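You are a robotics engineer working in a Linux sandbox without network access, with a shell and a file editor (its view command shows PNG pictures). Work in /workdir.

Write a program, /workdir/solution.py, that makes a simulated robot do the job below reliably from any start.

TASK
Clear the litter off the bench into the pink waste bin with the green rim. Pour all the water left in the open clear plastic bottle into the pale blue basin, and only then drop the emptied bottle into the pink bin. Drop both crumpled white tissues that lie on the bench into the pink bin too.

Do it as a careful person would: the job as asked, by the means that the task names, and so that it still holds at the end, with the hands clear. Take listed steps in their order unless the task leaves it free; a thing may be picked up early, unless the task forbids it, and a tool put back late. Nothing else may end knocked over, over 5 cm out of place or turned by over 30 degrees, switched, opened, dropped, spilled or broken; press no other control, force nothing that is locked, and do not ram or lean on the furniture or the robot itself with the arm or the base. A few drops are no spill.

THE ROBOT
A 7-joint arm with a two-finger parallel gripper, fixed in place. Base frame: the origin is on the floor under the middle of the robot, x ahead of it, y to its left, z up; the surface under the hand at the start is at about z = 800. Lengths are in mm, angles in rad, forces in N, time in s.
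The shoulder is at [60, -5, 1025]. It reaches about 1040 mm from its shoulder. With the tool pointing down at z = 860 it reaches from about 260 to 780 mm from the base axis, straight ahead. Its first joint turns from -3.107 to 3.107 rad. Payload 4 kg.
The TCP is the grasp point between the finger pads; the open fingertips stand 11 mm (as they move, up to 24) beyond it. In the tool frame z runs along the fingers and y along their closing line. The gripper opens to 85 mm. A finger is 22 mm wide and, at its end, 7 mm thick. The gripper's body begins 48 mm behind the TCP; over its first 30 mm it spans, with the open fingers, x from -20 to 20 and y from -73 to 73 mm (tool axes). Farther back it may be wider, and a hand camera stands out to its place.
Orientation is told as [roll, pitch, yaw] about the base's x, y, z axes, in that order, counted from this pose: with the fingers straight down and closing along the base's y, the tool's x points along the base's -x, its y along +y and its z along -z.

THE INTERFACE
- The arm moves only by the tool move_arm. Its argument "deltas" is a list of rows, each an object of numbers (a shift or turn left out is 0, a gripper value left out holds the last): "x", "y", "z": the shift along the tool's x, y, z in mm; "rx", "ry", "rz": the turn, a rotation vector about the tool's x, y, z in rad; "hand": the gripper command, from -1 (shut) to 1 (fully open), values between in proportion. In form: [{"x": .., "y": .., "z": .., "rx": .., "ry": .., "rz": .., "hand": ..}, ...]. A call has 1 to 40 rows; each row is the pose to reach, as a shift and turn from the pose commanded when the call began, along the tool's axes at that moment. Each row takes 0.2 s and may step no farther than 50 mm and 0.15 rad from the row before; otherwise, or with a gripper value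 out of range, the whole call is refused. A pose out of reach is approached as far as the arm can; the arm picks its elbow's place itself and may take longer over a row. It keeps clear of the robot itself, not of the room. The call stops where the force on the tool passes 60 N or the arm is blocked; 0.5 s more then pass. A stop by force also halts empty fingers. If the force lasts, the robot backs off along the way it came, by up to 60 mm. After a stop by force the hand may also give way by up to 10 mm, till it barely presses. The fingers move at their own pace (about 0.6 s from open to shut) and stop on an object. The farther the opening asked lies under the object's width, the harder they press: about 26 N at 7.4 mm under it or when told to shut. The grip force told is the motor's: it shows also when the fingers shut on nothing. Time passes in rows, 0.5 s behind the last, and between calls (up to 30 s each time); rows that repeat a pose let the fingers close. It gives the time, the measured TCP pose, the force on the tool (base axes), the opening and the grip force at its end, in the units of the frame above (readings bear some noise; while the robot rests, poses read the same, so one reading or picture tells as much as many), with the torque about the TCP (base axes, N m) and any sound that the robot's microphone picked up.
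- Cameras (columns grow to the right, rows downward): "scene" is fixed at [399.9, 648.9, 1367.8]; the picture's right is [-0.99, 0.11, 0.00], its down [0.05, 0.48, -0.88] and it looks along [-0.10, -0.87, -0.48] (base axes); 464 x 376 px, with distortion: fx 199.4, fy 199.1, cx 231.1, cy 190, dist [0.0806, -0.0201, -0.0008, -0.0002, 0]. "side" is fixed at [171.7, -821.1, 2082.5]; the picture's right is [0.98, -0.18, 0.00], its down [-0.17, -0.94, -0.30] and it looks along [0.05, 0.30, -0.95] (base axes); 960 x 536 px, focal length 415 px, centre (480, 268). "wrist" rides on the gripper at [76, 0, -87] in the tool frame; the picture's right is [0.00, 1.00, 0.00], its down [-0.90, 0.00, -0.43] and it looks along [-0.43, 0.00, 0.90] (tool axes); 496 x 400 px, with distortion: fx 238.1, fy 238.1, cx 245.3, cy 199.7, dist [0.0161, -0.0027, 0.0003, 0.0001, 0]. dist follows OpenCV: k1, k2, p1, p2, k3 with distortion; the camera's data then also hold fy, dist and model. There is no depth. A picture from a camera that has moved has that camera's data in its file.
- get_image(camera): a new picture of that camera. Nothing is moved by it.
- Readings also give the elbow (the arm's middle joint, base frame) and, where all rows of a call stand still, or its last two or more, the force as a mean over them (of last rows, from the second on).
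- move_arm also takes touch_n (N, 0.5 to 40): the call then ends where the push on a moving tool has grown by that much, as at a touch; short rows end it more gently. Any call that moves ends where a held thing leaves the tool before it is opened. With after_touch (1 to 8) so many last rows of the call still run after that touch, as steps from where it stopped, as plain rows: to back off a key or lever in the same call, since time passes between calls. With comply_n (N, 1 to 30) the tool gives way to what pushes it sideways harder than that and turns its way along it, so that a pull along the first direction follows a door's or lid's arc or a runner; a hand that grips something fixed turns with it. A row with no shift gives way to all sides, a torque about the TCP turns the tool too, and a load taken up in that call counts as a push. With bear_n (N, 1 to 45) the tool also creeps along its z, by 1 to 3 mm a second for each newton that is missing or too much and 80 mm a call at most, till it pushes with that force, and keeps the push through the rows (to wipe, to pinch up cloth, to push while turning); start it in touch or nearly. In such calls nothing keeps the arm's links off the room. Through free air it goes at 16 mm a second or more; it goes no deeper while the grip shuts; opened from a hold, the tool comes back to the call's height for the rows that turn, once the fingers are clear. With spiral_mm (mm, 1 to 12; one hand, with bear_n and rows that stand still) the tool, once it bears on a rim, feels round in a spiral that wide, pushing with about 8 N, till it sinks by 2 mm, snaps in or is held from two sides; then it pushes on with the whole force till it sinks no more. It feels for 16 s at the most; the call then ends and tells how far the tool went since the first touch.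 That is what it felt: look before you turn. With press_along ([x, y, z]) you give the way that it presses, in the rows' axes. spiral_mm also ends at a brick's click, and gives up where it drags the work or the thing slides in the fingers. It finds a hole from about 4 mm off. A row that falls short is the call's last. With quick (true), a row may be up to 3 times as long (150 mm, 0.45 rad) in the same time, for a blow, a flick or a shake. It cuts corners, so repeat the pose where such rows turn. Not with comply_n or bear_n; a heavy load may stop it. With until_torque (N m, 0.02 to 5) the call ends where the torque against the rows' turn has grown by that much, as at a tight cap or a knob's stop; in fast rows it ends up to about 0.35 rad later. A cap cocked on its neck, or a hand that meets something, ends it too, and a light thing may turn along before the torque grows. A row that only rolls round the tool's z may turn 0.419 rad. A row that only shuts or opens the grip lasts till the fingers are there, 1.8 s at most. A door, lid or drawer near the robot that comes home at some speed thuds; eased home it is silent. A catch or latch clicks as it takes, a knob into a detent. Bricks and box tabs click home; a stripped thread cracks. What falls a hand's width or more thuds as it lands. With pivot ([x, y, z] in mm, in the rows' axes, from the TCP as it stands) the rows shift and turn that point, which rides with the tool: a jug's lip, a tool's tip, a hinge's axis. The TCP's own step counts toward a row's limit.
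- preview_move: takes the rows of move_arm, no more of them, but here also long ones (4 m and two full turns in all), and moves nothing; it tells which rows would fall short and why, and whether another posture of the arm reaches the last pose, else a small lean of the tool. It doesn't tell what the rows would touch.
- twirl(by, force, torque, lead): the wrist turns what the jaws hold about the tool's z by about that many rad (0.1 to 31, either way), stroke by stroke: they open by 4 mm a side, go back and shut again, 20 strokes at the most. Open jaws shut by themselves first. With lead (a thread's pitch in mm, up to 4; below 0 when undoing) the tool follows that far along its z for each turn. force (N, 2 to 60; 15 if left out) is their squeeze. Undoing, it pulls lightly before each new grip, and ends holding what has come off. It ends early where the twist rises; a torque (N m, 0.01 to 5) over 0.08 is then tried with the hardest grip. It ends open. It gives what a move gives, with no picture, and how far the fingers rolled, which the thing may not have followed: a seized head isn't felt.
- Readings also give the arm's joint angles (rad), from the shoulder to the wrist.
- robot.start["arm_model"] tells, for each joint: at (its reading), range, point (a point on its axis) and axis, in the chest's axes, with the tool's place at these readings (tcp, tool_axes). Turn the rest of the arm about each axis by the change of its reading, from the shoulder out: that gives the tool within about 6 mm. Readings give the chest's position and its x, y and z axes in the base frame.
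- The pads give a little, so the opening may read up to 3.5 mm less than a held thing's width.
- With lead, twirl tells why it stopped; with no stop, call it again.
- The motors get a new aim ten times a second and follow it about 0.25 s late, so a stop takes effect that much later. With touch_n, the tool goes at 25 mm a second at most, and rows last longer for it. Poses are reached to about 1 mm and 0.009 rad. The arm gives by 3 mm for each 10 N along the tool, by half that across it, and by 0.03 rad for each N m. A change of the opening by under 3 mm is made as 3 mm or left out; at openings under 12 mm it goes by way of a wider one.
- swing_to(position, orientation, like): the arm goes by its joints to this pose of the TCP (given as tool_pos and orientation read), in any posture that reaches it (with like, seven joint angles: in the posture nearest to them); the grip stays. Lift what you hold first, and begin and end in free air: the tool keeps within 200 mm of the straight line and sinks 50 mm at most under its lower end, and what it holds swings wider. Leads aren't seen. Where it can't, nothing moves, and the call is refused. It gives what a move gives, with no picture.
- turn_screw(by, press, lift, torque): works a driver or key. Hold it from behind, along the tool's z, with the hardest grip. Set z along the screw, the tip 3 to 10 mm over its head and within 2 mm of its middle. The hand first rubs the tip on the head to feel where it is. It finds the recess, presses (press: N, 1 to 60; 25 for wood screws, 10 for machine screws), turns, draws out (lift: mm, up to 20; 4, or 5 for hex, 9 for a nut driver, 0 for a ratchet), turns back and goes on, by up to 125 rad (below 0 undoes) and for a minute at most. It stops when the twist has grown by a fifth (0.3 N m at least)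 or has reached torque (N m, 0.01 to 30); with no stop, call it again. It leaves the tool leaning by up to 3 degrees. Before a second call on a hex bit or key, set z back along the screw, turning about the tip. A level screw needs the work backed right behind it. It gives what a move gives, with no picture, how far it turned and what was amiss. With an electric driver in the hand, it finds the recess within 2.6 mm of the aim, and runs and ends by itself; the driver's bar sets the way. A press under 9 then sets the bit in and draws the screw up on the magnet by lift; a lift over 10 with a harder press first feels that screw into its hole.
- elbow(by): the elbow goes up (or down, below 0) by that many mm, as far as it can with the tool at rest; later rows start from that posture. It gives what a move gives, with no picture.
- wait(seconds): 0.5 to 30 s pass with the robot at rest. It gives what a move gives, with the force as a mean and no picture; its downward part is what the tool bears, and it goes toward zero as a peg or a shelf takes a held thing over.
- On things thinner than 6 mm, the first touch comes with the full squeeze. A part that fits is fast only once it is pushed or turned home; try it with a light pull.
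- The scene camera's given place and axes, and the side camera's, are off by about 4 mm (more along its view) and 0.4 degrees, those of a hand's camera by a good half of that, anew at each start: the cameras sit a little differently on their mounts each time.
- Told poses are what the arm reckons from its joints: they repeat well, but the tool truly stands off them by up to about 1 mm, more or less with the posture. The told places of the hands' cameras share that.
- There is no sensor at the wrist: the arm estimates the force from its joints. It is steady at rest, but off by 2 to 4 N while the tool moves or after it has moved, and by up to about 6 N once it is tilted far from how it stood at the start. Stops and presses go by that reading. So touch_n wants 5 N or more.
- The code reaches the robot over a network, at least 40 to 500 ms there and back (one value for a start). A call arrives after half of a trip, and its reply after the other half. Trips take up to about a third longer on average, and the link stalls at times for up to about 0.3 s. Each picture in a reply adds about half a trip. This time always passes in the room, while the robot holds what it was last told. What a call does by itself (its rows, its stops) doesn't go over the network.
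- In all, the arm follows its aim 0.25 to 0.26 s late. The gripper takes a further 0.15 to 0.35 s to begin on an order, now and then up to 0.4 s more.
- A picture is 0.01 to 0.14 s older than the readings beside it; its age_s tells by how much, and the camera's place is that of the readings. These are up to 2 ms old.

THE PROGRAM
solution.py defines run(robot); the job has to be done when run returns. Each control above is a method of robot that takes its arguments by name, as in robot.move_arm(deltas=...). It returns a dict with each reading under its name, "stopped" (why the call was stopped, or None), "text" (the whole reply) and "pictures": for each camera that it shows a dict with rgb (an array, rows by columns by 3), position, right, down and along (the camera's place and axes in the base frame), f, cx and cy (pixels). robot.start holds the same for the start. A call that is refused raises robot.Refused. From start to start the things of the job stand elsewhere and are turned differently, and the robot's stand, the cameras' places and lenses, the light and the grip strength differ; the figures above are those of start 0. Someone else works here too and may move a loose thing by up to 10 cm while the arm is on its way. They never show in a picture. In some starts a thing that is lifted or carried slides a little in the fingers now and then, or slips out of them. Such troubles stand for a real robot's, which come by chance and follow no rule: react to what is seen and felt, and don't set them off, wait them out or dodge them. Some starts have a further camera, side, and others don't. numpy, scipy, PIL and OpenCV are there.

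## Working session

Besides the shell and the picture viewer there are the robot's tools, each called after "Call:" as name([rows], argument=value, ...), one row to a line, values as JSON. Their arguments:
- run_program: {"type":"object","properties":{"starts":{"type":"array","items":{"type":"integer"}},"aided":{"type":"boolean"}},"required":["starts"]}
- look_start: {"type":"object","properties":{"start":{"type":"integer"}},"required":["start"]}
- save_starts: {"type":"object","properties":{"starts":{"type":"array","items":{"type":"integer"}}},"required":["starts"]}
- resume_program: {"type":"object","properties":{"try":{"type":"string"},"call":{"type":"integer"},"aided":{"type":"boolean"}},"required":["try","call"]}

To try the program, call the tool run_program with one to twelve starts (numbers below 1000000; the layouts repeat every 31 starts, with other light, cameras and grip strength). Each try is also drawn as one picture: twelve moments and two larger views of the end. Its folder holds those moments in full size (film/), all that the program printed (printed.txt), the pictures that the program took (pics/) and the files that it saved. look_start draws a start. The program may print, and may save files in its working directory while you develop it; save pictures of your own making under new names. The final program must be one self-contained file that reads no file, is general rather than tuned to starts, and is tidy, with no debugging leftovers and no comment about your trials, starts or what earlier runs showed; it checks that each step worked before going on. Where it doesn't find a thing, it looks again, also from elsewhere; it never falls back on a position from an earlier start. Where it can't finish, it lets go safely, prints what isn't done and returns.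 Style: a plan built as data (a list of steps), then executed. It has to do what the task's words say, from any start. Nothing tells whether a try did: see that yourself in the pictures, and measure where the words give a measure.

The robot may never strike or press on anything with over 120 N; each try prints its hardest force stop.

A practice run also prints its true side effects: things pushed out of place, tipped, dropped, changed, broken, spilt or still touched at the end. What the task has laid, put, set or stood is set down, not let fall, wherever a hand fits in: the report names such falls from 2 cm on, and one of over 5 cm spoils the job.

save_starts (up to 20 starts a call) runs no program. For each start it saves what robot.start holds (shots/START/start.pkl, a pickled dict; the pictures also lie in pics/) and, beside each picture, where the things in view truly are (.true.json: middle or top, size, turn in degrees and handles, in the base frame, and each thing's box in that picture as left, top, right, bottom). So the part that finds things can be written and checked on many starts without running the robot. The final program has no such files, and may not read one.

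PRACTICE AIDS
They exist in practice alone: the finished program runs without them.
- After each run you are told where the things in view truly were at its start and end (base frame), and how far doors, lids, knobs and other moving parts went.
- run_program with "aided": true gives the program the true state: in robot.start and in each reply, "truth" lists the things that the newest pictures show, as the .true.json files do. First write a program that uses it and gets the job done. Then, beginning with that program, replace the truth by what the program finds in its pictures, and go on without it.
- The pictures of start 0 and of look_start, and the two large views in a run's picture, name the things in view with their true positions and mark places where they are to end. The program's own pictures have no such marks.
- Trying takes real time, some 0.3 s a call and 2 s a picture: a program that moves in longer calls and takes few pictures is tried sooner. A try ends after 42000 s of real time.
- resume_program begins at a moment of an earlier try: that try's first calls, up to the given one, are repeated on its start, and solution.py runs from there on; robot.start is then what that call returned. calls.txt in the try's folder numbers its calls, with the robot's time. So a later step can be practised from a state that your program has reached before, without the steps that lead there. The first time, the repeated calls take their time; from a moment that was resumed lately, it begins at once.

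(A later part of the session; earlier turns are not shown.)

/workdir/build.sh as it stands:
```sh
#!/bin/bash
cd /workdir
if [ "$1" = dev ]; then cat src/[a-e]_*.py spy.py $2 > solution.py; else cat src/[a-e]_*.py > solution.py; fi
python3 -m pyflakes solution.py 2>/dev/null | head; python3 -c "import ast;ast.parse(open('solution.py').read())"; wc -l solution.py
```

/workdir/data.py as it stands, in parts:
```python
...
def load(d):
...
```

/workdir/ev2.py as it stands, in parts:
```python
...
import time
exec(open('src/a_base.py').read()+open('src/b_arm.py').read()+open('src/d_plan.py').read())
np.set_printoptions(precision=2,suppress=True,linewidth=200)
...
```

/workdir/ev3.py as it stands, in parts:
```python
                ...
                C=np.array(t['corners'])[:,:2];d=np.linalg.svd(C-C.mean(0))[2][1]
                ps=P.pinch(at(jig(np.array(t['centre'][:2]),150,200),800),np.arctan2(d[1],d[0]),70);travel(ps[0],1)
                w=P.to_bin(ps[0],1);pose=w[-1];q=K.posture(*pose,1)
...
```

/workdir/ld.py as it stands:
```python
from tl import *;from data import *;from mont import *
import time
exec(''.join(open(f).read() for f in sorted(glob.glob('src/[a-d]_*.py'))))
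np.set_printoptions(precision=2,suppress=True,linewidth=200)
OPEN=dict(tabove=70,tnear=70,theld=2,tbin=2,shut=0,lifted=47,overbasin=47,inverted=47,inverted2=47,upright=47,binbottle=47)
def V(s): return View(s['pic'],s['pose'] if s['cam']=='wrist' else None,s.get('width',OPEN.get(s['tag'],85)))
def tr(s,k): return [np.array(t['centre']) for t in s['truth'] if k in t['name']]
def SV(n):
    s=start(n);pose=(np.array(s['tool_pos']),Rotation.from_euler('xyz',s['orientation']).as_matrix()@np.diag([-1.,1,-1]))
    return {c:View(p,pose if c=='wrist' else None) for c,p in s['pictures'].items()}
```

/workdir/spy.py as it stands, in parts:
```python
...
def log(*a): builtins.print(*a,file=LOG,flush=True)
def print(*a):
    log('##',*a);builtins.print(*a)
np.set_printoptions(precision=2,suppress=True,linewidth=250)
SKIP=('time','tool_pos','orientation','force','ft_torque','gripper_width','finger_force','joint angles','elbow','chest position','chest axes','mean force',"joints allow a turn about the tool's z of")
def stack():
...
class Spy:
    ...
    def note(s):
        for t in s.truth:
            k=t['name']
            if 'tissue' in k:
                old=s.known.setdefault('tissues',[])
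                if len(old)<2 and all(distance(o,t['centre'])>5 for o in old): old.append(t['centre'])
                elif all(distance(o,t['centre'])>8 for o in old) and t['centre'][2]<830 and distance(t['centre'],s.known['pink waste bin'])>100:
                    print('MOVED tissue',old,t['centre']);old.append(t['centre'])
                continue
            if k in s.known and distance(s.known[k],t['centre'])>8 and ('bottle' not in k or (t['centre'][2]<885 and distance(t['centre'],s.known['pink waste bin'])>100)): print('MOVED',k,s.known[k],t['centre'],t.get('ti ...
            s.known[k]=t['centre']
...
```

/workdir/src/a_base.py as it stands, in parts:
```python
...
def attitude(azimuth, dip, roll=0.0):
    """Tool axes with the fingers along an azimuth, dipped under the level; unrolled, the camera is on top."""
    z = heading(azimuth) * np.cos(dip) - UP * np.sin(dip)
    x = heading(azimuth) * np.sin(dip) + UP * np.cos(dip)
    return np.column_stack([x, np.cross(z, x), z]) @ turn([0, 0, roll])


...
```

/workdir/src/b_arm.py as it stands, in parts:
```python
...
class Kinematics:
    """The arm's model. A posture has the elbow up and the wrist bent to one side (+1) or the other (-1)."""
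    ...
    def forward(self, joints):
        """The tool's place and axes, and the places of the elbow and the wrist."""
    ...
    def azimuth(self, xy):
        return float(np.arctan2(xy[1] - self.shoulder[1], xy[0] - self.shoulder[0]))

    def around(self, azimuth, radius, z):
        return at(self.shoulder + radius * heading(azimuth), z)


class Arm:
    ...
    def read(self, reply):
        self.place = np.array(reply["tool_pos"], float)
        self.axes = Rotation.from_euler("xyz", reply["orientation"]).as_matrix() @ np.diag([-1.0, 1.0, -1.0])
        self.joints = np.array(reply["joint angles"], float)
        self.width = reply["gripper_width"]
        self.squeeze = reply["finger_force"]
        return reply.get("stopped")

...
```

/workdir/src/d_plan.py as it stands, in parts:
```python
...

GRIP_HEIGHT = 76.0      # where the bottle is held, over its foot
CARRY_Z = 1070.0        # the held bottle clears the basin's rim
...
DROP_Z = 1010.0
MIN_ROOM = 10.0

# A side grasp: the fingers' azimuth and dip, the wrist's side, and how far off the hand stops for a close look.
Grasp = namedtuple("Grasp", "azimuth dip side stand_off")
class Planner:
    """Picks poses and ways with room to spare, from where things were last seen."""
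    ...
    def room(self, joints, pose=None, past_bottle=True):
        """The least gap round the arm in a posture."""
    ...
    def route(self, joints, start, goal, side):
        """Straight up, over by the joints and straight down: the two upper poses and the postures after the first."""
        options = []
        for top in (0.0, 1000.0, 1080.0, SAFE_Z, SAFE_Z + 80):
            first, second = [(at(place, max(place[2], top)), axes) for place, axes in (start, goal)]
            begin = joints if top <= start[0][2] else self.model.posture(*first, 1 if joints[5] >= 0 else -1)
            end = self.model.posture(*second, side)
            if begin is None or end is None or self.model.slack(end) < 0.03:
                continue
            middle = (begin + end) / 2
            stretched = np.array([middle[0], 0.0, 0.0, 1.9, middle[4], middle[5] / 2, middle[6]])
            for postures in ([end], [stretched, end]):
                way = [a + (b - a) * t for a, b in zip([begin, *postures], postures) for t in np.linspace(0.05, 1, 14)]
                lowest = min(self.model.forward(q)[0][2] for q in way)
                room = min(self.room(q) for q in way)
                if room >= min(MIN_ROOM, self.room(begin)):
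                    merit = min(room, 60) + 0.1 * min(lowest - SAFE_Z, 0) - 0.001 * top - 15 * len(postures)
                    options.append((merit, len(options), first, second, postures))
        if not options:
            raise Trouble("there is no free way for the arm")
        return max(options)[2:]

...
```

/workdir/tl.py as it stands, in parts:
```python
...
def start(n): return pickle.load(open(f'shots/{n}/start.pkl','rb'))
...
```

View /workdir/runs/008_start202/film.png

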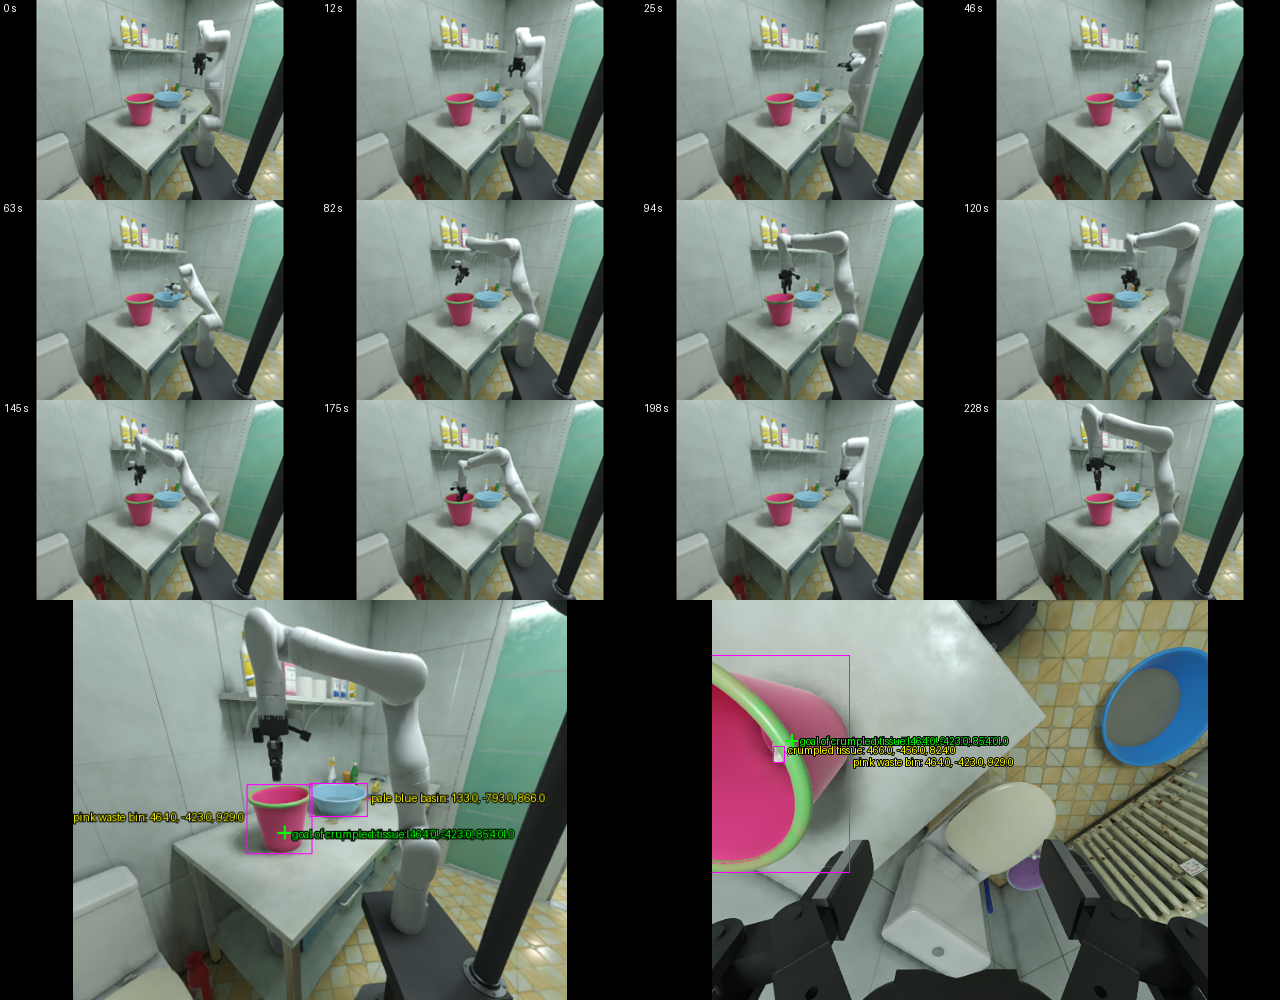

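Call:
run_program(starts=[205,206,207,208,209,210,211,212,213,214,215,216], aided=true)

```text
start 205: the program ran to its end; ended at 195 s after 93 calls; force stops 0; side effects: none; picture: runs/009_start205/film.png
truly, at the start (base frame, mm): empty water bottle middle [100.0, -474.0, 879.0], turned 28.0 degrees; pale blue basin middle [140.0, -776.0, 866.0], turned -135.0 degrees; pink waste bin middle [433.0, -451.0, 929.0], turned -174.0 degrees; crumpled tissue middle [260.0, -249.0, 812.0], its own corners [[253.0, -272.0, 805.0], [201.0, -281.0, 823.0], [299.0, -202.0, 819.0], [307.0, -211.0, 800.0]], 26% lying open; crumpled tissue middle [-51.0, -552.0, 812.0], its own corners [[2.0, -536.0, 808.0], [-23.0, -512.0, 816.0], [-107.0, -553.0, 816.0], [-71.0, -608.0, 800.0]], 35% lying open
truly, at the end (base frame, mm): empty water bottle middle [432.0, -467.0, 829.0], turned 79.0 degrees; pale blue basin middle [140.0, -776.0, 866.0], turned -135.0 degrees; pink waste bin middle [433.0, -451.0, 929.0], turned -174.0 degrees; crumpled tissue middle [422.0, -417.0, 823.0], its own corners [[401.0, -429.0, 813.0], [364.0, -404.0, 813.0], [477.0, -425.0, 818.0], [476.0, -440.0, 838.0]], 24% lying open; crumpled tissue middle [454.0, -424.0, 812.0], its own corners [[503.0, -443.0, 823.0], [501.0, -436.0, 804.0], [429.0, -412.0, 804.0], [407.0, -405.0, 819.0]], 23% lying open
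truly, parts that move: green bench drawer slides from 0 (shut) to 330 (open) mm: 0 at the start, 0 to 0 on the way, 0 at the end; blue bench drawer slides from 0 (shut) to 330 (open) mm: 0 at the start, 0 to 0 on the way, 0 at the end; spray bottle trigger turns from 0 (shut) to 20 (open) degrees: -0 at the start, -0 to -0 on the way, -0 at the end
MOVED cream cleaner [597.0, -609.0, 1563.0] [527.0, -680.0, 1563.0] 0
MOVED cream cleaner [527.0, -680.0, 1563.0] [597.0, -609.0, 1563.0] 0
Done: the water is in the basin; the bottle and both tissues are in the bin.

start 206: the program ran to its end; ended at 195 s after 93 calls; force stops 0; side effects: none; picture: runs/009_start206/film.png
truly, at the start (base frame, mm): empty water bottle middle [209.0, -370.0, 879.0], turned 65.0 degrees; pale blue basin middle [282.0, -694.0, 866.0], turned -36.0 degrees; pink waste bin middle [570.0, -293.0, 929.0], turned -24.0 degrees; crumpled tissue middle [295.0, -214.0, 812.0], its own corners [[288.0, -236.0, 805.0], [236.0, -245.0, 823.0], [335.0, -167.0, 819.0], [343.0, -175.0, 800.0]], 26% lying open; crumpled tissue middle [-15.0, -517.0, 812.0], its own corners [[37.0, -501.0, 808.0], [13.0, -477.0, 816.0], [-72.0, -518.0, 816.0], [-36.0, -572.0, 800.0]], 35% lying open
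truly, at the end (base frame, mm): empty water bottle middle [572.0, -311.0, 829.0], turned 85.0 degrees; pale blue basin middle [282.0, -694.0, 866.0], turned -36.0 degrees; pink waste bin middle [571.0, -293.0, 929.0], turned -24.0 degrees; crumpled tissue middle [551.0, -267.0, 830.0], its own corners [[537.0, -264.0, 821.0], [495.0, -248.0, 837.0], [607.0, -273.0, 853.0], [606.0, -284.0, 817.0]], 18% lying open; crumpled tissue middle [580.0, -267.0, 813.0], its own corners [[631.0, -269.0, 827.0], [625.0, -262.0, 804.0], [544.0, -256.0, 804.0], [529.0, -260.0, 819.0]], 23% lying open
truly, parts that move: blue bench drawer slides from 0 (shut) to 330 (open) mm: 0 at the start, 0 to 0 on the way, 0 at the end; green bench drawer slides from 0 (shut) to 330 (open) mm: 0 at the start, 0 to 0 on the way, 0 at the end; spray bottle trigger turns from 0 (shut) to 20 (open) degrees: -0 at the start, -0 to -0 on the way, -0 at the end
Done: the water is in the basin; the bottle and both tissues are in the bin.

start 207: the program ran to its end; ended at 179 s after 90 calls; force stops 0; side effects: none; picture: runs/009_start207/film.png
truly, at the start (base frame, mm): empty water bottle middle [105.0, -494.0, 879.0], turned -125.0 degrees; pale blue basin middle [265.0, -768.0, 866.0], turned -47.0 degrees; pink waste bin middle [527.0, -414.0, 929.0], turned 38.0 degrees; crumpled tissue middle [295.0, -284.0, 812.0], its own corners [[288.0, -307.0, 805.0], [236.0, -316.0, 823.0], [335.0, -237.0, 819.0], [343.0, -246.0, 800.0]], 26% lying open; crumpled tissue middle [-15.0, -587.0, 812.0], its own corners [[37.0, -571.0, 808.0], [13.0, -548.0, 816.0], [-72.0, -589.0, 816.0], [-36.0, -643.0, 800.0]], 35% lying open
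truly, at the end (base frame, mm): empty water bottle middle [532.0, -405.0, 829.0], turned -101.0 degrees; pale blue basin middle [265.0, -768.0, 866.0], turned -47.0 degrees; pink waste bin middle [528.0, -414.0, 929.0], turned 38.0 degrees; crumpled tissue middle [511.0, -443.0, 826.0], its own corners [[494.0, -444.0, 816.0], [453.0, -425.0, 813.0], [560.0, -431.0, 843.0], [570.0, -436.0, 825.0]], 21% lying open; crumpled tissue middle [524.0, -460.0, 814.0], its own corners [[569.0, -483.0, 806.0], [563.0, -449.0, 826.0], [491.0, -423.0, 829.0], [495.0, -492.0, 818.0]], 32% lying open
truly, parts that move: green bench drawer slides from 0 (shut) to 330 (open) mm: 0 at the start, 0 to 0 on the way, 0 at the end; blue bench drawer slides from 0 (shut) to 330 (open) mm: 0 at the start, 0 to 0 on the way, 0 at the end; spray bottle trigger turns from 0 (shut) to 20 (open) degrees: -0 at the start, -0 to -0 on the way, -0 at the end
Done: the water is in the basin; the bottle and both tissues are in the bin.

start 208: the program ran to its end; ended at 200 s after 91 calls; force stops 0; side effects: none; picture: runs/009_start208/film.png
truly, at the start (base frame, mm): empty water bottle middle [196.0, -387.0, 879.0], turned -51.0 degrees; pale blue basin middle [183.0, -816.0, 866.0], turned 136.0 degrees; pink waste bin middle [526.0, -355.0, 929.0], turned -161.0 degrees; crumpled tissue middle [260.0, -249.0, 812.0], its own corners [[253.0, -272.0, 805.0], [201.0, -281.0, 823.0], [299.0, -202.0, 819.0], [307.0, -211.0, 800.0]], 26% lying open; crumpled tissue middle [-51.0, -552.0, 812.0], its own corners [[2.0, -536.0, 808.0], [-23.0, -512.0, 816.0], [-107.0, -553.0, 816.0], [-71.0, -608.0, 800.0]], 35% lying open
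truly, at the end (base frame, mm): empty water bottle middle [525.0, -359.0, 829.0], turned -95.0 degrees; pale blue basin middle [183.0, -816.0, 866.0], turned 136.0 degrees; pink waste bin middle [527.0, -355.0, 929.0], turned -161.0 degrees; crumpled tissue middle [534.0, -312.0, 815.0], its own corners [[516.0, -320.0, 815.0], [473.0, -293.0, 809.0], [591.0, -328.0, 804.0], [585.0, -342.0, 824.0]], 25% lying open; crumpled tissue middle [526.0, -402.0, 815.0], its own corners [[579.0, -384.0, 805.0], [566.0, -425.0, 811.0], [491.0, -431.0, 804.0], [475.0, -366.0, 804.0]], 38% lying open
truly, parts that move: spray bottle trigger turns from 0 (shut) to 20 (open) degrees: -0 at the start, -0 to -0 on the way, -0 at the end
Done: the water is in the basin; the bottle and both tissues are in the bin.

start 209: the program ran to its end; ended at 199 s after 95 calls; force stops 0; side effects: none; picture: runs/009_start209/film.png
truly, at the start (base frame, mm): empty water bottle middle [331.0, -247.0, 879.0], turned -81.0 degrees; pale blue basin middle [663.0, -397.0, 866.0], turned -101.0 degrees; pink waste bin middle [582.0, 71.0, 929.0], turned -78.0 degrees; crumpled tissue middle [310.0, 8.0, 812.0], its own corners [[321.0, -13.0, 805.0], [290.0, -56.0, 823.0], [305.0, 69.0, 819.0], [316.0, 68.0, 800.0]], 26% lying open; crumpled tissue middle [304.0, -426.0, 812.0], its own corners [[330.0, -378.0, 808.0], [296.0, -378.0, 816.0], [265.0, -467.0, 816.0], [329.0, -480.0, 800.0]], 35% lying open
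truly, at the end (base frame, mm): empty water bottle middle [594.0, 53.0, 828.0], turned -62.0 degrees; pale blue basin middle [663.0, -397.0, 866.0], turned -101.0 degrees; pink waste bin middle [583.0, 71.0, 929.0], turned -78.0 degrees; crumpled tissue middle [537.0, 101.0, 818.0], its own corners [[538.0, 77.0, 817.0], [499.0, 54.0, 812.0], [565.0, 151.0, 804.0], [583.0, 141.0, 808.0]], 26% lying open; crumpled tissue middle [582.0, 103.0, 814.0], its own corners [[629.0, 125.0, 827.0], [606.0, 139.0, 814.0], [541.0, 85.0, 804.0], [549.0, 58.0, 820.0]], 25% lying open
truly, parts that move: spray bottle trigger turns from 0 (shut) to 20 (open) degrees: -0 at the start, -0 to -0 on the way, -0 at the end
Done: the water is in the basin; the bottle and both tissues are in the bin.

start 210: the program ran to its end; ended at 71 s after 33 calls; force stops 0; side effects: none; picture: runs/009_start210/film.png
truly, at the start (base frame, mm): empty water bottle middle [133.0, -511.0, 879.0], turned 152.0 degrees; pale blue basin middle [266.0, -730.0, 866.0], turned -43.0 degrees; pink waste bin middle [553.0, -400.0, 929.0], turned 115.0 degrees; crumpled tissue middle [295.0, -284.0, 812.0], its own corners [[288.0, -307.0, 805.0], [236.0, -316.0, 823.0], [335.0, -237.0, 819.0], [343.0, -246.0, 800.0]], 26% lying open; crumpled tissue middle [-15.0, -587.0, 812.0], its own corners [[37.0, -571.0, 808.0], [13.0, -548.0, 816.0], [-72.0, -589.0, 816.0], [-36.0, -643.0, 800.0]], 35% lying open
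truly, at the end (base frame, mm): empty water bottle middle [557.0, -398.0, 829.0], turned -100.0 degrees; pale blue basin middle [266.0, -730.0, 866.0], turned -43.0 degrees; pink waste bin middle [554.0, -400.0, 929.0], turned 115.0 degrees; crumpled tissue middle [295.0, -284.0, 812.0], its own corners [[288.0, -307.0, 805.0], [236.0, -316.0, 823.0], [335.0, -237.0, 819.0], [343.0, -246.0, 800.0]], 26% lying open; crumpled tissue middle [-15.0, -587.0, 812.0], its own corners [[37.0, -571.0, 808.0], [13.0, -548.0, 816.0], [-72.0, -589.0, 816.0], [-36.0, -643.0, 800.0]], 35% lying open
truly, parts that move: spray bottle trigger turns from 0 (shut) to 20 (open) degrees: -0 at the start, -0 to -0 on the way, -0 at the end
drop the first tissue into the bin: there is no free way for the arm
drop the first tissue into the bin: there is no free way for the arm
drop the first tissue into the bin: there is no free way for the arm
drop the first tissue into the bin: there is no free way for the arm
drop the first tissue into the bin: there is no free way for the arm
drop the second tissue into the bin: there is no free way for the arm
drop the second tissue into the bin: there is no free way for the arm
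drop the second tissue into the bin: there is no free way for the arm
drop the second tissue into the bin: there is no free way for the arm
drop the second tissue into the bin: there is no free way for the arm
see that no tissue is left on the bench: there is no free way for the arm
see that no tissue is left on the bench: there is no free way for the arm
see that no tissue is left on the bench: there is no free way for the arm
see that no tissue is left on the bench: there is no free way for the arm
see that no tissue is left on the bench: there is no free way for the arm
draw the hand clear: there is no free way for the arm
draw the hand clear: there is no free way for the arm
draw the hand clear: there is no free way for the arm
draw the hand clear: there is no free way for the arm
draw the hand clear: there is no free way for the arm
Not done: drop the first tissue into the bin (there is no free way for the arm)
Not done: drop the second tissue into the bin (there is no free way for the arm)
Not done: see that no tissue is left on the bench (there is no free way for the arm)
Not done: draw the hand clear (there is no free way for the arm)

start 211: the program ran to its end; ended at 189 s after 91 calls; force stops 0; side effects: none; picture: runs/009_start211/film.png
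truly, at the start (base frame, mm): empty water bottle middle [113.0, -473.0, 879.0], turned -69.0 degrees; pale blue basin middle [194.0, -819.0, 866.0], turned 43.0 degrees; pink waste bin middle [506.0, -368.0, 929.0], turned -33.0 degrees; crumpled tissue middle [260.0, -249.0, 812.0], its own corners [[253.0, -272.0, 805.0], [201.0, -281.0, 823.0], [299.0, -202.0, 819.0], [307.0, -211.0, 800.0]], 26% lying open; crumpled tissue middle [-51.0, -552.0, 812.0], its own corners [[2.0, -536.0, 808.0], [-23.0, -512.0, 816.0], [-107.0, -553.0, 816.0], [-71.0, -608.0, 800.0]], 35% lying open
truly, at the end (base frame, mm): empty water bottle middle [506.0, -374.0, 829.0], turned -112.0 degrees; pale blue basin middle [194.0, -819.0, 866.0], turned 43.0 degrees; pink waste bin middle [507.0, -368.0, 929.0], turned -33.0 degrees; crumpled tissue middle [477.0, -407.0, 826.0], its own corners [[462.0, -392.0, 833.0], [422.0, -396.0, 846.0], [530.0, -431.0, 830.0], [536.0, -407.0, 817.0]], 22% lying open; crumpled tissue middle [489.0, -415.0, 810.0], its own corners [[541.0, -430.0, 805.0], [530.0, -440.0, 822.0], [443.0, -411.0, 815.0], [454.0, -388.0, 804.0]], 24% lying open
truly, parts that move: spray bottle trigger turns from 0 (shut) to 20 (open) degrees: -0 at the start, -0 to -0 on the way, -0 at the end
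Done: the water is in the basin; the bottle and both tissues are in the bin.

start 212: the program ran to its end; ended at 73 s after 36 calls; force stops 0; side effects: none; picture: runs/009_start212/film.png
truly, at the start (base frame, mm): empty water bottle middle [236.0, -347.0, 879.0], turned 92.0 degrees; pale blue basin middle [255.0, -745.0, 866.0], turned 40.0 degrees; pink waste bin middle [613.0, -327.0, 929.0], turned -179.0 degrees; crumpled tissue middle [331.0, -249.0, 812.0], its own corners [[323.0, -272.0, 805.0], [272.0, -281.0, 823.0], [370.0, -202.0, 819.0], [378.0, -211.0, 800.0]], 26% lying open; crumpled tissue middle [20.0, -552.0, 812.0], its own corners [[73.0, -536.0, 808.0], [48.0, -512.0, 816.0], [-36.0, -553.0, 816.0], [-1.0, -608.0, 800.0]], 35% lying open
truly, at the end (base frame, mm): empty water bottle middle [616.0, -306.0, 828.0], turned 91.0 degrees; pale blue basin middle [255.0, -745.0, 866.0], turned 40.0 degrees; pink waste bin middle [614.0, -327.0, 929.0], turned -179.0 degrees; crumpled tissue middle [331.0, -249.0, 812.0], its own corners [[323.0, -272.0, 805.0], [272.0, -281.0, 823.0], [370.0, -202.0, 819.0], [378.0, -211.0, 800.0]], 26% lying open; crumpled tissue middle [20.0, -552.0, 812.0], its own corners [[73.0, -536.0, 808.0], [48.0, -512.0, 816.0], [-36.0, -553.0, 816.0], [-1.0, -608.0, 800.0]], 35% lying open
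truly, parts that move: spray bottle trigger turns from 0 (shut) to 20 (open) degrees: -0 at the start, -0 to -0 on the way, -0 at the end
drop the first tissue into the bin: there is no free way for the arm
drop the first tissue into the bin: there is no free way for the arm
drop the first tissue into the bin: there is no free way for the arm
drop the first tissue into the bin: there is no free way for the arm
drop the first tissue into the bin: there is no free way for the arm
drop the second tissue into the bin: there is no free way for the arm
drop the second tissue into the bin: there is no free way for the arm
drop the second tissue into the bin: there is no free way for the arm
drop the second tissue into the bin: there is no free way for the arm
drop the second tissue into the bin: there is no free way for the arm
see that no tissue is left on the bench: there is no free way for the arm
see that no tissue is left on the bench: there is no free way for the arm
see that no tissue is left on the bench: there is no free way for the arm
see that no tissue is left on the bench: there is no free way for the arm
see that no tissue is left on the bench: there is no free way for the arm
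draw the hand clear: there is no free way for the arm
draw the hand clear: there is no free way for the arm
draw the hand clear: there is no free way for the arm
draw the hand clear: there is no free way for the arm
draw the hand clear: there is no free way for the arm
Not done: drop the first tissue into the bin (there is no free way for the arm)
Not done: drop the second tissue into the bin (there is no free way for the arm)
Not done: see that no tissue is left on the bench (there is no free way for the arm)
Not done: draw the hand clear (there is no free way for the arm)

start 213: the program ran to its end; ended at 196 s after 89 calls; force stops 0; side effects: none; picture: runs/009_start213/film.png
truly, at the start (base frame, mm): empty water bottle middle [151.0, -406.0, 879.0], turned 4.0 degrees; pale blue basin middle [105.0, -826.0, 866.0], turned 136.0 degrees; pink waste bin middle [334.0, -518.0, 929.0], turned -137.0 degrees; crumpled tissue middle [225.0, -284.0, 812.0], its own corners [[217.0, -307.0, 805.0], [166.0, -316.0, 823.0], [264.0, -237.0, 819.0], [272.0, -246.0, 800.0]], 26% lying open; crumpled tissue middle [-86.0, -587.0, 812.0], its own corners [[-33.0, -571.0, 808.0], [-58.0, -548.0, 816.0], [-142.0, -589.0, 816.0], [-107.0, -643.0, 800.0]], 35% lying open
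truly, at the end (base frame, mm): empty water bottle middle [337.0, -514.0, 829.0], turned 59.0 degrees; pale blue basin middle [105.0, -826.0, 866.0], turned 136.0 degrees; pink waste bin middle [334.0, -518.0, 929.0], turned -137.0 degrees; crumpled tissue middle [296.0, -550.0, 816.0], its own corners [[288.0, -522.0, 822.0], [247.0, -525.0, 836.0], [333.0, -596.0, 822.0], [354.0, -571.0, 816.0]], 24% lying open; crumpled tissue middle [361.0, -484.0, 841.0], its own corners [[400.0, -476.0, 813.0], [364.0, -451.0, 816.0], [319.0, -491.0, 863.0], [371.0, -529.0, 866.0]], 20% lying open
truly, parts that move: spray bottle trigger turns from 0 (shut) to 20 (open) degrees: -0 at the start, -0 to -0 on the way, -0 at the end; green bench drawer slides from 0 (shut) to 330 (open) mm: 0 at the start, 0 to 0 on the way, 0 at the end
Done: the water is in the basin; the bottle and both tissues are in the bin.

start 214: the program ran to its end; ended at 227 s after 109 calls; force stops 0; side effects: none; picture: runs/009_start214/film.png
truly, at the start (base frame, mm): empty water bottle middle [390.0, -66.0, 879.0], turned -100.0 degrees; pale blue basin middle [621.0, -365.0, 866.0], turned 108.0 degrees; pink waste bin middle [524.0, 197.0, 929.0], turned -1.0 degrees; crumpled tissue middle [310.0, 58.0, 812.0], its own corners [[321.0, 37.0, 805.0], [290.0, -6.0, 823.0], [305.0, 119.0, 819.0], [316.0, 118.0, 800.0]], 26% lying open; crumpled tissue middle [304.0, -376.0, 812.0], its own corners [[330.0, -328.0, 808.0], [296.0, -328.0, 816.0], [265.0, -417.0, 816.0], [329.0, -430.0, 800.0]], 35% lying open
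truly, at the end (base frame, mm): empty water bottle middle [537.0, 192.0, 829.0], turned -38.0 degrees; pale blue basin middle [621.0, -365.0, 866.0], turned 108.0 degrees; pink waste bin middle [525.0, 198.0, 929.0], turned -1.0 degrees; crumpled tissue middle [488.0, 202.0, 839.0], its own corners [[495.0, 181.0, 842.0], [509.0, 177.0, 885.0], [452.0, 241.0, 827.0], [445.0, 227.0, 812.0]], 19% lying open; crumpled tissue middle [507.0, 225.0, 816.0], its own corners [[546.0, 262.0, 825.0], [518.0, 267.0, 815.0], [470.0, 199.0, 805.0], [491.0, 174.0, 836.0]], 25% lying open
truly, parts that move: spray bottle trigger turns from 0 (shut) to 20 (open) degrees: -0 at the start, -0 to -0 on the way, -0 at the end
Done: the water is in the basin; the bottle and both tissues are in the bin.

start 215: the program ran to its end; ended at 224 s after 97 calls; force stops 0; side effects: none; picture: runs/009_start215/film.png
truly, at the start (base frame, mm): empty water bottle middle [85.0, -402.0, 879.0], turned -61.0 degrees; pale blue basin middle [225.0, -710.0, 866.0], turned -53.0 degrees; pink waste bin middle [508.0, -404.0, 929.0], turned 110.0 degrees; crumpled tissue middle [295.0, -214.0, 812.0], its own corners [[288.0, -236.0, 805.0], [236.0, -245.0, 823.0], [335.0, -167.0, 819.0], [343.0, -175.0, 800.0]], 26% lying open; crumpled tissue middle [-15.0, -517.0, 812.0], its own corners [[37.0, -501.0, 808.0], [13.0, -477.0, 816.0], [-72.0, -518.0, 816.0], [-36.0, -572.0, 800.0]], 35% lying open
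truly, at the end (base frame, mm): empty water bottle middle [508.0, -401.0, 829.0], turned -102.0 degrees; pale blue basin middle [225.0, -710.0, 866.0], turned -53.0 degrees; pink waste bin middle [508.0, -405.0, 929.0], turned 110.0 degrees; crumpled tissue middle [509.0, -429.0, 843.0], its own corners [[492.0, -439.0, 836.0], [491.0, -477.0, 808.0], [535.0, -397.0, 888.0], [509.0, -387.0, 883.0]], 20% lying open; crumpled tissue middle [501.0, -451.0, 811.0], its own corners [[553.0, -461.0, 805.0], [535.0, -471.0, 828.0], [471.0, -454.0, 833.0], [457.0, -417.0, 804.0]], 24% lying open
truly, parts that move: blue bench drawer slides from 0 (shut) to 330 (open) mm: 0 at the start, 0 to 0 on the way, 0 at the end; spray bottle trigger turns from 0 (shut) to 20 (open) degrees: -0 at the start, -0 to -0 on the way, -0 at the end
STOPPED take_tissue/grip stopped in row 1: the held thing left the tool; the commanded pose is now the measured one
Done: the water is in the basin; the bottle and both tissues are in the bin.

start 216: the program ran to its end; ended at 184 s after 101 calls; force stops 0; side effects: none; picture: runs/009_start216/film.png
truly, at the start (base frame, mm): empty water bottle middle [437.0, -175.0, 879.0], turned -17.0 degrees; pale blue basin middle [646.0, -431.0, 866.0], turned 8.0 degrees; pink waste bin middle [582.0, 142.0, 929.0], turned 140.0 degrees; crumpled tissue middle [310.0, 8.0, 812.0], its own corners [[321.0, -13.0, 805.0], [290.0, -56.0, 823.0], [305.0, 69.0, 819.0], [316.0, 68.0, 800.0]], 26% lying open; crumpled tissue middle [304.0, -426.0, 812.0], its own corners [[330.0, -378.0, 808.0], [296.0, -378.0, 816.0], [265.0, -467.0, 816.0], [329.0, -480.0, 800.0]], 35% lying open
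truly, at the end (base frame, mm): empty water bottle middle [573.0, 152.0, 829.0], turned -43.0 degrees; pale blue basin middle [646.0, -431.0, 866.0], turned 8.0 degrees; pink waste bin middle [583.0, 142.0, 929.0], turned 140.0 degrees; crumpled tissue middle [527.0, 160.0, 817.0], its own corners [[525.0, 141.0, 817.0], [503.0, 114.0, 811.0], [537.0, 210.0, 807.0], [552.0, 208.0, 804.0]], 18% lying open; crumpled tissue middle [611.0, 120.0, 815.0], its own corners [[643.0, 160.0, 804.0], [616.0, 164.0, 827.0], [569.0, 96.0, 831.0], [637.0, 79.0, 808.0]], 30% lying open
truly, parts that move: spray bottle trigger turns from 0 (shut) to 20 (open) degrees: -0 at the start, -0 to -0 on the way, -0 at the end
Done: the water is in the basin; the bottle and both tissues are in the bin.
```

```bash
cd /workdir && for n in 210 212; do grep -v '^##' runs/009_start$n/out.txt | tail -7 | cut -c1-200; done; echo; grep -n -B6 -A8 'STOPPED' runs/009_start215/out.txt | cut -c1-220
```

```text
   inhand [3. 0. 3.] 45
    find_rim drop_in_bin/sight bin [ 561.9  -401.99] 0.30 err 9
30 drop_in_bin/carry/move 67.2 [ 563. -402. 1010.] [-0.67  0.58  0.23  1.27  2.66 -1.   -2.25] 45.6 11.2  
31 drop_in_bin/release/grip 69.3 [ 563. -402. 1010.] [-0.67  0.58  0.23  1.27  2.66 -1.   -2.25] 85.2 0.1  ['heard: thud']
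32 drop_in_bin/move 71.0 [ 561. -402. 1174.] [-0.7   0.57  0.26  0.76  2.71 -1.49 -2.44] 85.2 0.1  
    bin_contents drop_in_bin 6156.0
cpu 3.897497446
   inhand [ 5. -0.  4.] 45
    find_rim drop_in_bin/sight bin [ 621.9  -330.09] 0.30 err 9
33 drop_in_bin/carry/move 69.1 [ 622. -330. 1010.] [-0.53  0.6   0.22  1.23  2.67 -1.01 -2.27] 46.8 14.3  
34 drop_in_bin/release/grip 71.0 [ 622. -330. 1010.] [-0.53  0.6   0.22  1.23  2.67 -1.01 -2.27] 85.3 0.0  ['heard: thud']
35 drop_in_bin/move 72.8 [ 620. -330. 1175.] [-0.55  0.6   0.28  0.71  2.69 -1.51 -2.44] 85.3 0.0  
    bin_contents drop_in_bin 6120.0
cpu 3.935823813

57-    find_tissues take_tissue/approach_tissue/sight_tissue [294 [ -16. -513.] 116x61 err 4]
58-54 take_tissue/approach_tissue/travel/move 121.0 [ -16. -513.  936.] [-1.72  0.59  0.    1.41  0.    1.15  2.29] 85.1 0.0  
59-    find_tissues take_tissue/approach_tissue/sight_tissue [314 [ -17. -516.] 123x59 err 2]
60-56 take_tissue/approach_tissue/travel/move 122.1 [ -16. -516.  936.] [-1.72  0.59  0.01  1.4  -0.01  1.15  2.27] 85.1 0.2  
61-57 take_tissue/move 124.0 [ -17. -516.  826.] [-1.71  0.73  0.01  1.54 -0.01  0.87  2.26] 70.4 0.1  
62-58 take_tissue/grip 125.8 [ -16. -516.  827.] [-1.71  0.73  0.01  1.54 -0.01  0.87  2.26] 2.9 1.1 stopped in row 1: the held thing left the tool; the commanded pose is now the measured one ['stopped in row 1: the held
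63:## STOPPED take_tissue/grip stopped in row 1: the held thing left the tool; the commanded pose is now the measured one
64-59 take_tissue/carry/move 128.4 [ -17. -516. 1100.] [-1.71  0.51  0.01  1.   -0.    1.63  2.26] 2.0 45.1  
65-60 drop_in_bin/carry/move 133.5 [ 508. -404. 1176.] [-0.72  0.67  0.06  0.48 -0.05  1.81  0.02] 2.0 44.8  
66-    find_rim drop_in_bin/sight bin [ 514.1  -409.99] 0.48 err 8
67-62 drop_in_bin/carry/move 135.9 [ 514. -410. 1010.] [-0.73  0.63  0.02  1.1  -0.01  1.24  0.01] 2.0 45.0  
68-63 drop_in_bin/release/grip 138.3 [ 514. -411. 1010.] [-0.73  0.63  0.02  1.1  -0.01  1.24  0.01] 84.7 0.0  
69-64 drop_in_bin/move 140.0 [ 514. -409. 1176.] [-0.73  0.7   0.04  0.42 -0.03  1.84  0.01] 84.7 0.0  
70-    bin_contents drop_in_bin 9292.0
71-66 take_tissue/approach_tissue/travel/swing 145.3 [ 293. -215. 1150.] [-0.78  0.01 -0.03  1.52 -0.    1.61  1.42] 84.7 0.0  
```

```bash
cd /workdir && cat > sumr.py <<'EOF'
import sys,glob,re
for d in sorted(glob.glob('runs/'+sys.argv[1])):
    L=open(d+'/out.txt').read().split('\n')
    g=lambda k:[l for l in L if l.startswith('    '+k)]
    fb=[' '.join(l.split()[-3:]).replace(' err ','/') for l in g('find_bottle')]
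    ih=[re.sub(r'[ .]+',' ',l[10:]).strip() for l in L if l.startswith('   inhand')]
    bc=[l.split()[-1][:-2] for l in g('bin_contents')]
    w=[l.split(']')[-1].split()[:2] for l in L if re.match(r'\d+ take_\w+/grip',l)]
    rim=max(int(l.split()[-1]) for l in g('find_rim') if 'sight' in l)
    ns=len(g('find_tissues'))
    print(d[5:],'B',*fb,'|',*ih,'| bin',*bc,'| w',*['/'.join(x) for x in w],'| rim',rim,'nt',ns)
EOF
python3 sumr.py '00[89]*'
```

```text
008_start201 B 0.25/2 0.25/3 0.30/3 0.21/12 | [5 1 3 ] 1 [ 6 -0 3 ] 1 [ 5 -0 3 ] 44 | bin 7448 10872 11180 | w 46.7/11.9 1.9/32.7 1.9/32.9 | rim 8 nt 6
008_start202 B 0.25/1 0.26/4 0.32/2 0.23/15 | [ 2 -0 -2 ] 0 [ 2 1 -1 ] 0 [ 2 -0 -1 ] 45 | bin 6148 9972 10792 | w 46.7/13.4 1.9/26.5 1.9/26.8 | rim 8 nt 7
008_start203 B 0.23/4 0.18/10 0.26/5 0.14/23 | [ 2 0 -5 ] 0 [ 1 1 -4 ] 0 [ 1 1 -4 ] 45 | bin 8412 10996 11876 | w 45.9/12.2 1.9/43.8 1.9/43.7 | rim 8 nt 7
008_start204 B 0.26/1 0.27/3 0.32/2 0.22/16 | [ 2 -1 -2 ] 0 [ 2 0 -2 ] 0 [ 1 0 -2 ] 45 | bin 6184 9600 10868 | w 46.7/15.0 1.9/40.0 1.9/39.7 | rim 6 nt 7
009_start205 B 0.23/3 0.22/6 0.28/2 0.18/14 | [ 0 1 -2 ] 0 [ 1 -0 -2 ] 1 [ 1 -0 -1 ] 45 | bin 5548 9440 10244 | w 46.8/14.4 1.9/40.9 1.9/42.0 | rim 5 nt 7
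009_start206 B 0.25/1 0.25/1 0.32/2 0.24/14 | [ 4 -0 0 ] 1 [3 0 1 ] 0 [3 0 1 ] 45 | bin 6916 9828 11096 | w 46.4/10.0 2.3/5.5 2.3/5.1 | rim 8 nt 6
009_start207 B 0.22/3 0.23/8 0.26/1 0.21/17 | [ 3 -0 -3 ] 1 [ 3 0 -2 ] 1 [ 2 -1 -2 ] 44 | bin 6788 8380 10100 | w 46.0/13.7 2.1/25.0 2.1/24.5 | rim 17 nt 6
009_start208 B 0.24/3 0.23/4 0.31/2 0.22/13 | [-5 1 0 ] 2 [-5 0 2 ] 2 [-8 0 3 ] 43 | bin 6588 11528 14436 | w 47.6/9.8 2.0/23.1 2.0/22.5 | rim 33 nt 6
009_start209 B 0.25/4 0.24/8 0.30/1 0.19/23 | [3 1 1 ] 0 [ 3 1 -0 ] 0 [1 0 3 ] 48 | bin 6004 9060 11176 | w 46.8/11.5 2.0/30.1 2.0/30.1 | rim 9 nt 6
009_start210 B 0.22/1 0.22/4 0.23/4 0.17/14 | [2 1 2 ] 0 [3 0 2 ] 0 [3 0 3 ] 45 | bin 6156 | w 45.6/13.0 | rim 9 nt 0
009_start211 B 0.20/5 0.22/4 0.31/3 0.21/15 | [ 4 -2 2 ] 0 [ 4 -2 2 ] 1 [ 3 -1 -0 ] 45 | bin 7104 10808 11252 | w 46.8/15.0 2.1/31.9 2.1/31.5 | rim 38 nt 6
009_start212 B 0.26/7 0.26/6 0.32/5 0.23/10 | [ 4 -1 4 ] 0 [ 5 -0 4 ] 0 [ 5 -0 4 ] 45 | bin 6120 | w 46.3/17.8 | rim 10 nt 0
009_start213 B 0.25/0 0.23/4 0.30/5 0.19/8 | [5 0 3 ] 0 [4 0 3 ] 1 [4 0 3 ] 45 | bin 6264 6288 10404 | w 46.8/12.9 1.9/36.0 1.9/36.4 | rim 9 nt 6
009_start214 B 0.27/5 0.25/5 0.28/4 0.22/17 | [ 1 1 -4 ] 1 [ 1 0 -3 ] 1 [ 2 1 -4 ] 44 | bin 8536 11384 10396 | w 47.2/10.8 2.8/3.7 2.0/24.5 | rim 9 nt 8
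009_start215 B 0.21/4 0.24/5 0.30/4 0.20/6 | [5 0 4 ] 0 [4 0 3 ] 0 [3 0 3 ] 45 | bin 5668 9292 8356 | w 46.4/16.8  2.0/21.2 | rim 18 nt 7
009_start216 B 0.21/4 0.22/8 0.29/4 0.18/10 | [ 4 2 -1 ] 1 [-1 1 -3 ] 0 [-0 2 -3 ] 44 | bin 6288 9400 11548 | w 45.9/13.2 2.0/38.5 2.0/38.0 | rim 12 nt 6
```

```bash
cd /workdir && python3 - <<'EOF'
p='src/d_plan.py';s=open(p).read()
old=s[s.index('            middle = (begin + end) / 2'):s.index("                way = [a + (b - a)")]
new='''            drawn_in = [np.array([q[0] - q[2], *DRAWN_IN, *q[4:]]) for q in (begin, end)]
            for postures in ([end], [drawn_in[1], end], [*drawn_in, end]):
'''
s=s.replace(old,new)
s=s.replace("MIN_ROOM = 10.0\n","MIN_ROOM = 10.0\nDRAWN_IN = (0.0, 0.0, 1.55)     # upper arm and elbow joints at which the wrist can turn any way\n")
open(p,'w').write(s)
EOF
cat > ev5.py <<'EOF'
from ld import *
import sys
rng=np.random.default_rng(int(sys.argv[1]));cnt={}
K=Kinematics(start(0))
for t in range(3):
    q=np.array([.3,.5,.4*t,.8,0,0,0]);print(q,K.azimuth(K.forward(q)[3]),K.azimuth(K.forward(np.array([q[0]-q[2],0,0,1.55,0,0,0]))[3]))
for d in sorted(glob.glob('runs/00[89]*')):
    L=load(d);G=lambda k:[x for s in L for x in tr(s,k)][0][:2]
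    P=Planner(K);P.bin,P.basin=G('bin'),G('basin')
    for l in open(d+'/out.txt'):
        if re.match(r'\d+ (drop_in_bin/move|pour/carry|take_bottle/carry)',l):
            q0=np.array(re.findall(r'\[(.*?)\]',l)[1].split(),float)
            for k in range(3):
                q=q0+rng.normal(0,.03,7)*(k>0);az=K.azimuth(P.bin)+rng.uniform(-1,.3)
                try:
                    f,s,ps=P.route(q,K.forward(q)[:2],(K.around(az,440,1130),attitude(az,np.pi/2,2.85)),1);key=(l.split()[1],len(ps),round(s[0][2]))
                except Trouble: key=(l.split()[1],'fail');print(d,q,P.room(q))
                cnt[key]=cnt.get(key,0)+1
print(cnt)
EOF
sed -i "s/np.arctan2(d\[1\],d\[0\]),70)/np.arctan2(d[1],d[0]),70,pose[1])/" ev3.py
(python3 ev5.py 0 > /tmp/o1 & python3 ev3.py 7 100 > /tmp/o2; wait); cat /tmp/o1 /tmp/o2;  grep -h -A4 'take_tissue/grip' runs/009_start206/out.txt runs/009_start214/out.txt | grep -v '^  ' | cut -c1-150
```

```text
[0.3 0.5 0.  0.8 0.  0.  0. ] 0.30256077879290544 0.3040640315476827
[0.3 0.5 0.4 0.8 0.  0.  0. ] 0.12439093215940418 -0.09593596845231699
[0.3 0.5 0.8 0.8 0.  0.  0. ] -0.04833761485742494 -0.495935968452317
{('take_bottle/carry/move', 1, 1150): 24, ('take_bottle/carry/move', 2, 1230): 1, ('pour/carry/move', 1, 1130): 38, ('pour/carry/move', 2, 1130): 8, ('drop_in_bin/move', 3, 1230): 30, ('drop_in_bin/move', 1, 1150): 78, ('take_bottle/carry/move', 1, 1130): 17, ('take_bottle/carry/move', 2, 1150): 6, ('drop_in_bin/move', 1, 1130): 5, ('pour/carry/move', 1, 1150): 2, ('drop_in_bin/move', 3, 1150): 18, ('drop_in_bin/move', 1, 1230): 1}
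7 TROUBLE there is no room to take the bottle from its side [] [ 309.23 -559.41] (612, 185, 285)
58 take_tissue/grip 126.7 [ -19. -519.  826.] [-1.73  0.74 -0.    1.52  0.    0.88  2.25] 2.3 5.5  
59 take_tissue/carry/move 129.4 [ -18. -520. 1100.] [-1.72  0.53  0.    0.97  0.01  1.64  2.24] 2.3 5.4  
60 drop_in_bin/carry/move 135.3 [ 578. -294. 1175.] [-0.59  0.67 -0.1   0.5  -0.03  1.82  0.52] 2.3 5.7  
62 drop_in_bin/carry/move 137.6 [ 573. -294. 1012.] [-0.63  0.61 -0.11  1.15 -0.04  1.25  0.56] 2.3 5.2  
--
73 take_tissue/grip 157.6 [ 294. -218.  826.] [-0.76  0.41 -0.    2.23  0.    0.51  1.45] 2.3 5.1  
74 take_tissue/carry/move 160.4 [ 295. -218. 1100.] [-0.74  0.02  0.01  1.67  0.01  1.46  1.43] 2.3 5.0  
75 drop_in_bin/carry/move 164.3 [ 575. -294. 1176.] [-0.55  0.66  0.07  0.51 -0.15  1.82  0.56] 2.3 4.5  
77 drop_in_bin/carry/move 166.7 [ 571. -295. 1010.] [-0.55  0.59  0.05  1.17 -0.14  1.24  0.63] 2.3 5.2  
--
65 take_tissue/grip 144.1 [ 302. -377.  827.] [-1.01  0.6  -0.02  1.81  0.01  0.73  2.32] 2.8 3.7  
66 take_tissue/carry/move 147.1 [ 303. -376. 1100.] [-1.02  0.32 -0.03  1.29  0.01  1.52  2.32] 2.8 4.3  
67 drop_in_bin/carry/move 152.7 [ 521.  197. 1175.] [ 0.12  0.44 -0.36  0.92  0.    1.71  1.01] 2.8 4.1  
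69 drop_in_bin/carry/move 155.3 [ 523.  201. 1011.] [ 0.08  0.47 -0.36  1.41  0.01  1.2   1.04] 2.8 4.0  
--
85 take_tissue/grip 188.2 [317.  48. 829.] [ 0.02  0.39  0.01  2.29 -0.25  0.61 -1.48] 2.0 24.5  
86 take_tissue/carry/move 191.0 [ 331.   32. 1101.] [ 0.03  0.    0.07  1.7  -0.13  1.58 -1.64] 2.0 24.6  
87 drop_in_bin/carry/move 195.0 [ 522.  203. 1175.] [ 0.42  0.43 -0.17  0.91  0.23  1.74 -1.16] 2.0 24.9  
89 drop_in_bin/carry/move 197.6 [ 532.  196. 1010.] [ 0.37  0.46 -0.18  1.4   0.25  1.23 -1.24] 2.0 24.6  
```

```bash
cd /workdir && python3 - <<'EOF'
p='src/d_plan.py';s=open(p).read()
s=s.replace("drawn_in = [np.array([q[0] - q[2], *DRAWN_IN, *q[4:]]) for q in (begin, end)]","drawn_in = [np.array([self.model.azimuth(self.model.forward(q)[3]), *DRAWN_IN, *q[4:]]) for q in (begin, end)]")
s=s.replace("GRIP_HEIGHT = 76.0 ","GRIP_HEIGHT = 69.0 ")
open(p,'w').write(s)
p='spy.py';s=open(p).read()
s=s.replace("            k=t['name']\n","            k=t['name']\n            if t['centre'][2]>1400: continue\n")
s=s.replace("    log('##',*a);builtins.print(*a)","    log('##',*a)\n    if a not in SAID and not str(a[0]).startswith('Done'): builtins.print(*a);SAID.append(a)\nSAID=[]")
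open(p,'w').write(s)
EOF
(python3 ev5.py 0 | tail -1 > /tmp/o1 & python3 ev3.py 0 0 > /tmp/o2; wait); cat /tmp/o1 /tmp/o2; ./build.sh dev
```

```text
{('take_bottle/carry/move', 1, 1150): 24, ('take_bottle/carry/move', 2, 1230): 1, ('pour/carry/move', 1, 1130): 38, ('pour/carry/move', 2, 1130): 8, ('drop_in_bin/move', 3, 1230): 30, ('drop_in_bin/move', 1, 1150): 78, ('take_bottle/carry/move', 1, 1130): 17, ('take_bottle/carry/move', 2, 1150): 6, ('drop_in_bin/move', 1, 1130): 5, ('pour/carry/move', 1, 1150): 2, ('drop_in_bin/move', 3, 1150): 18, ('drop_in_bin/move', 1, 1230): 1}
1019 solution.py
```

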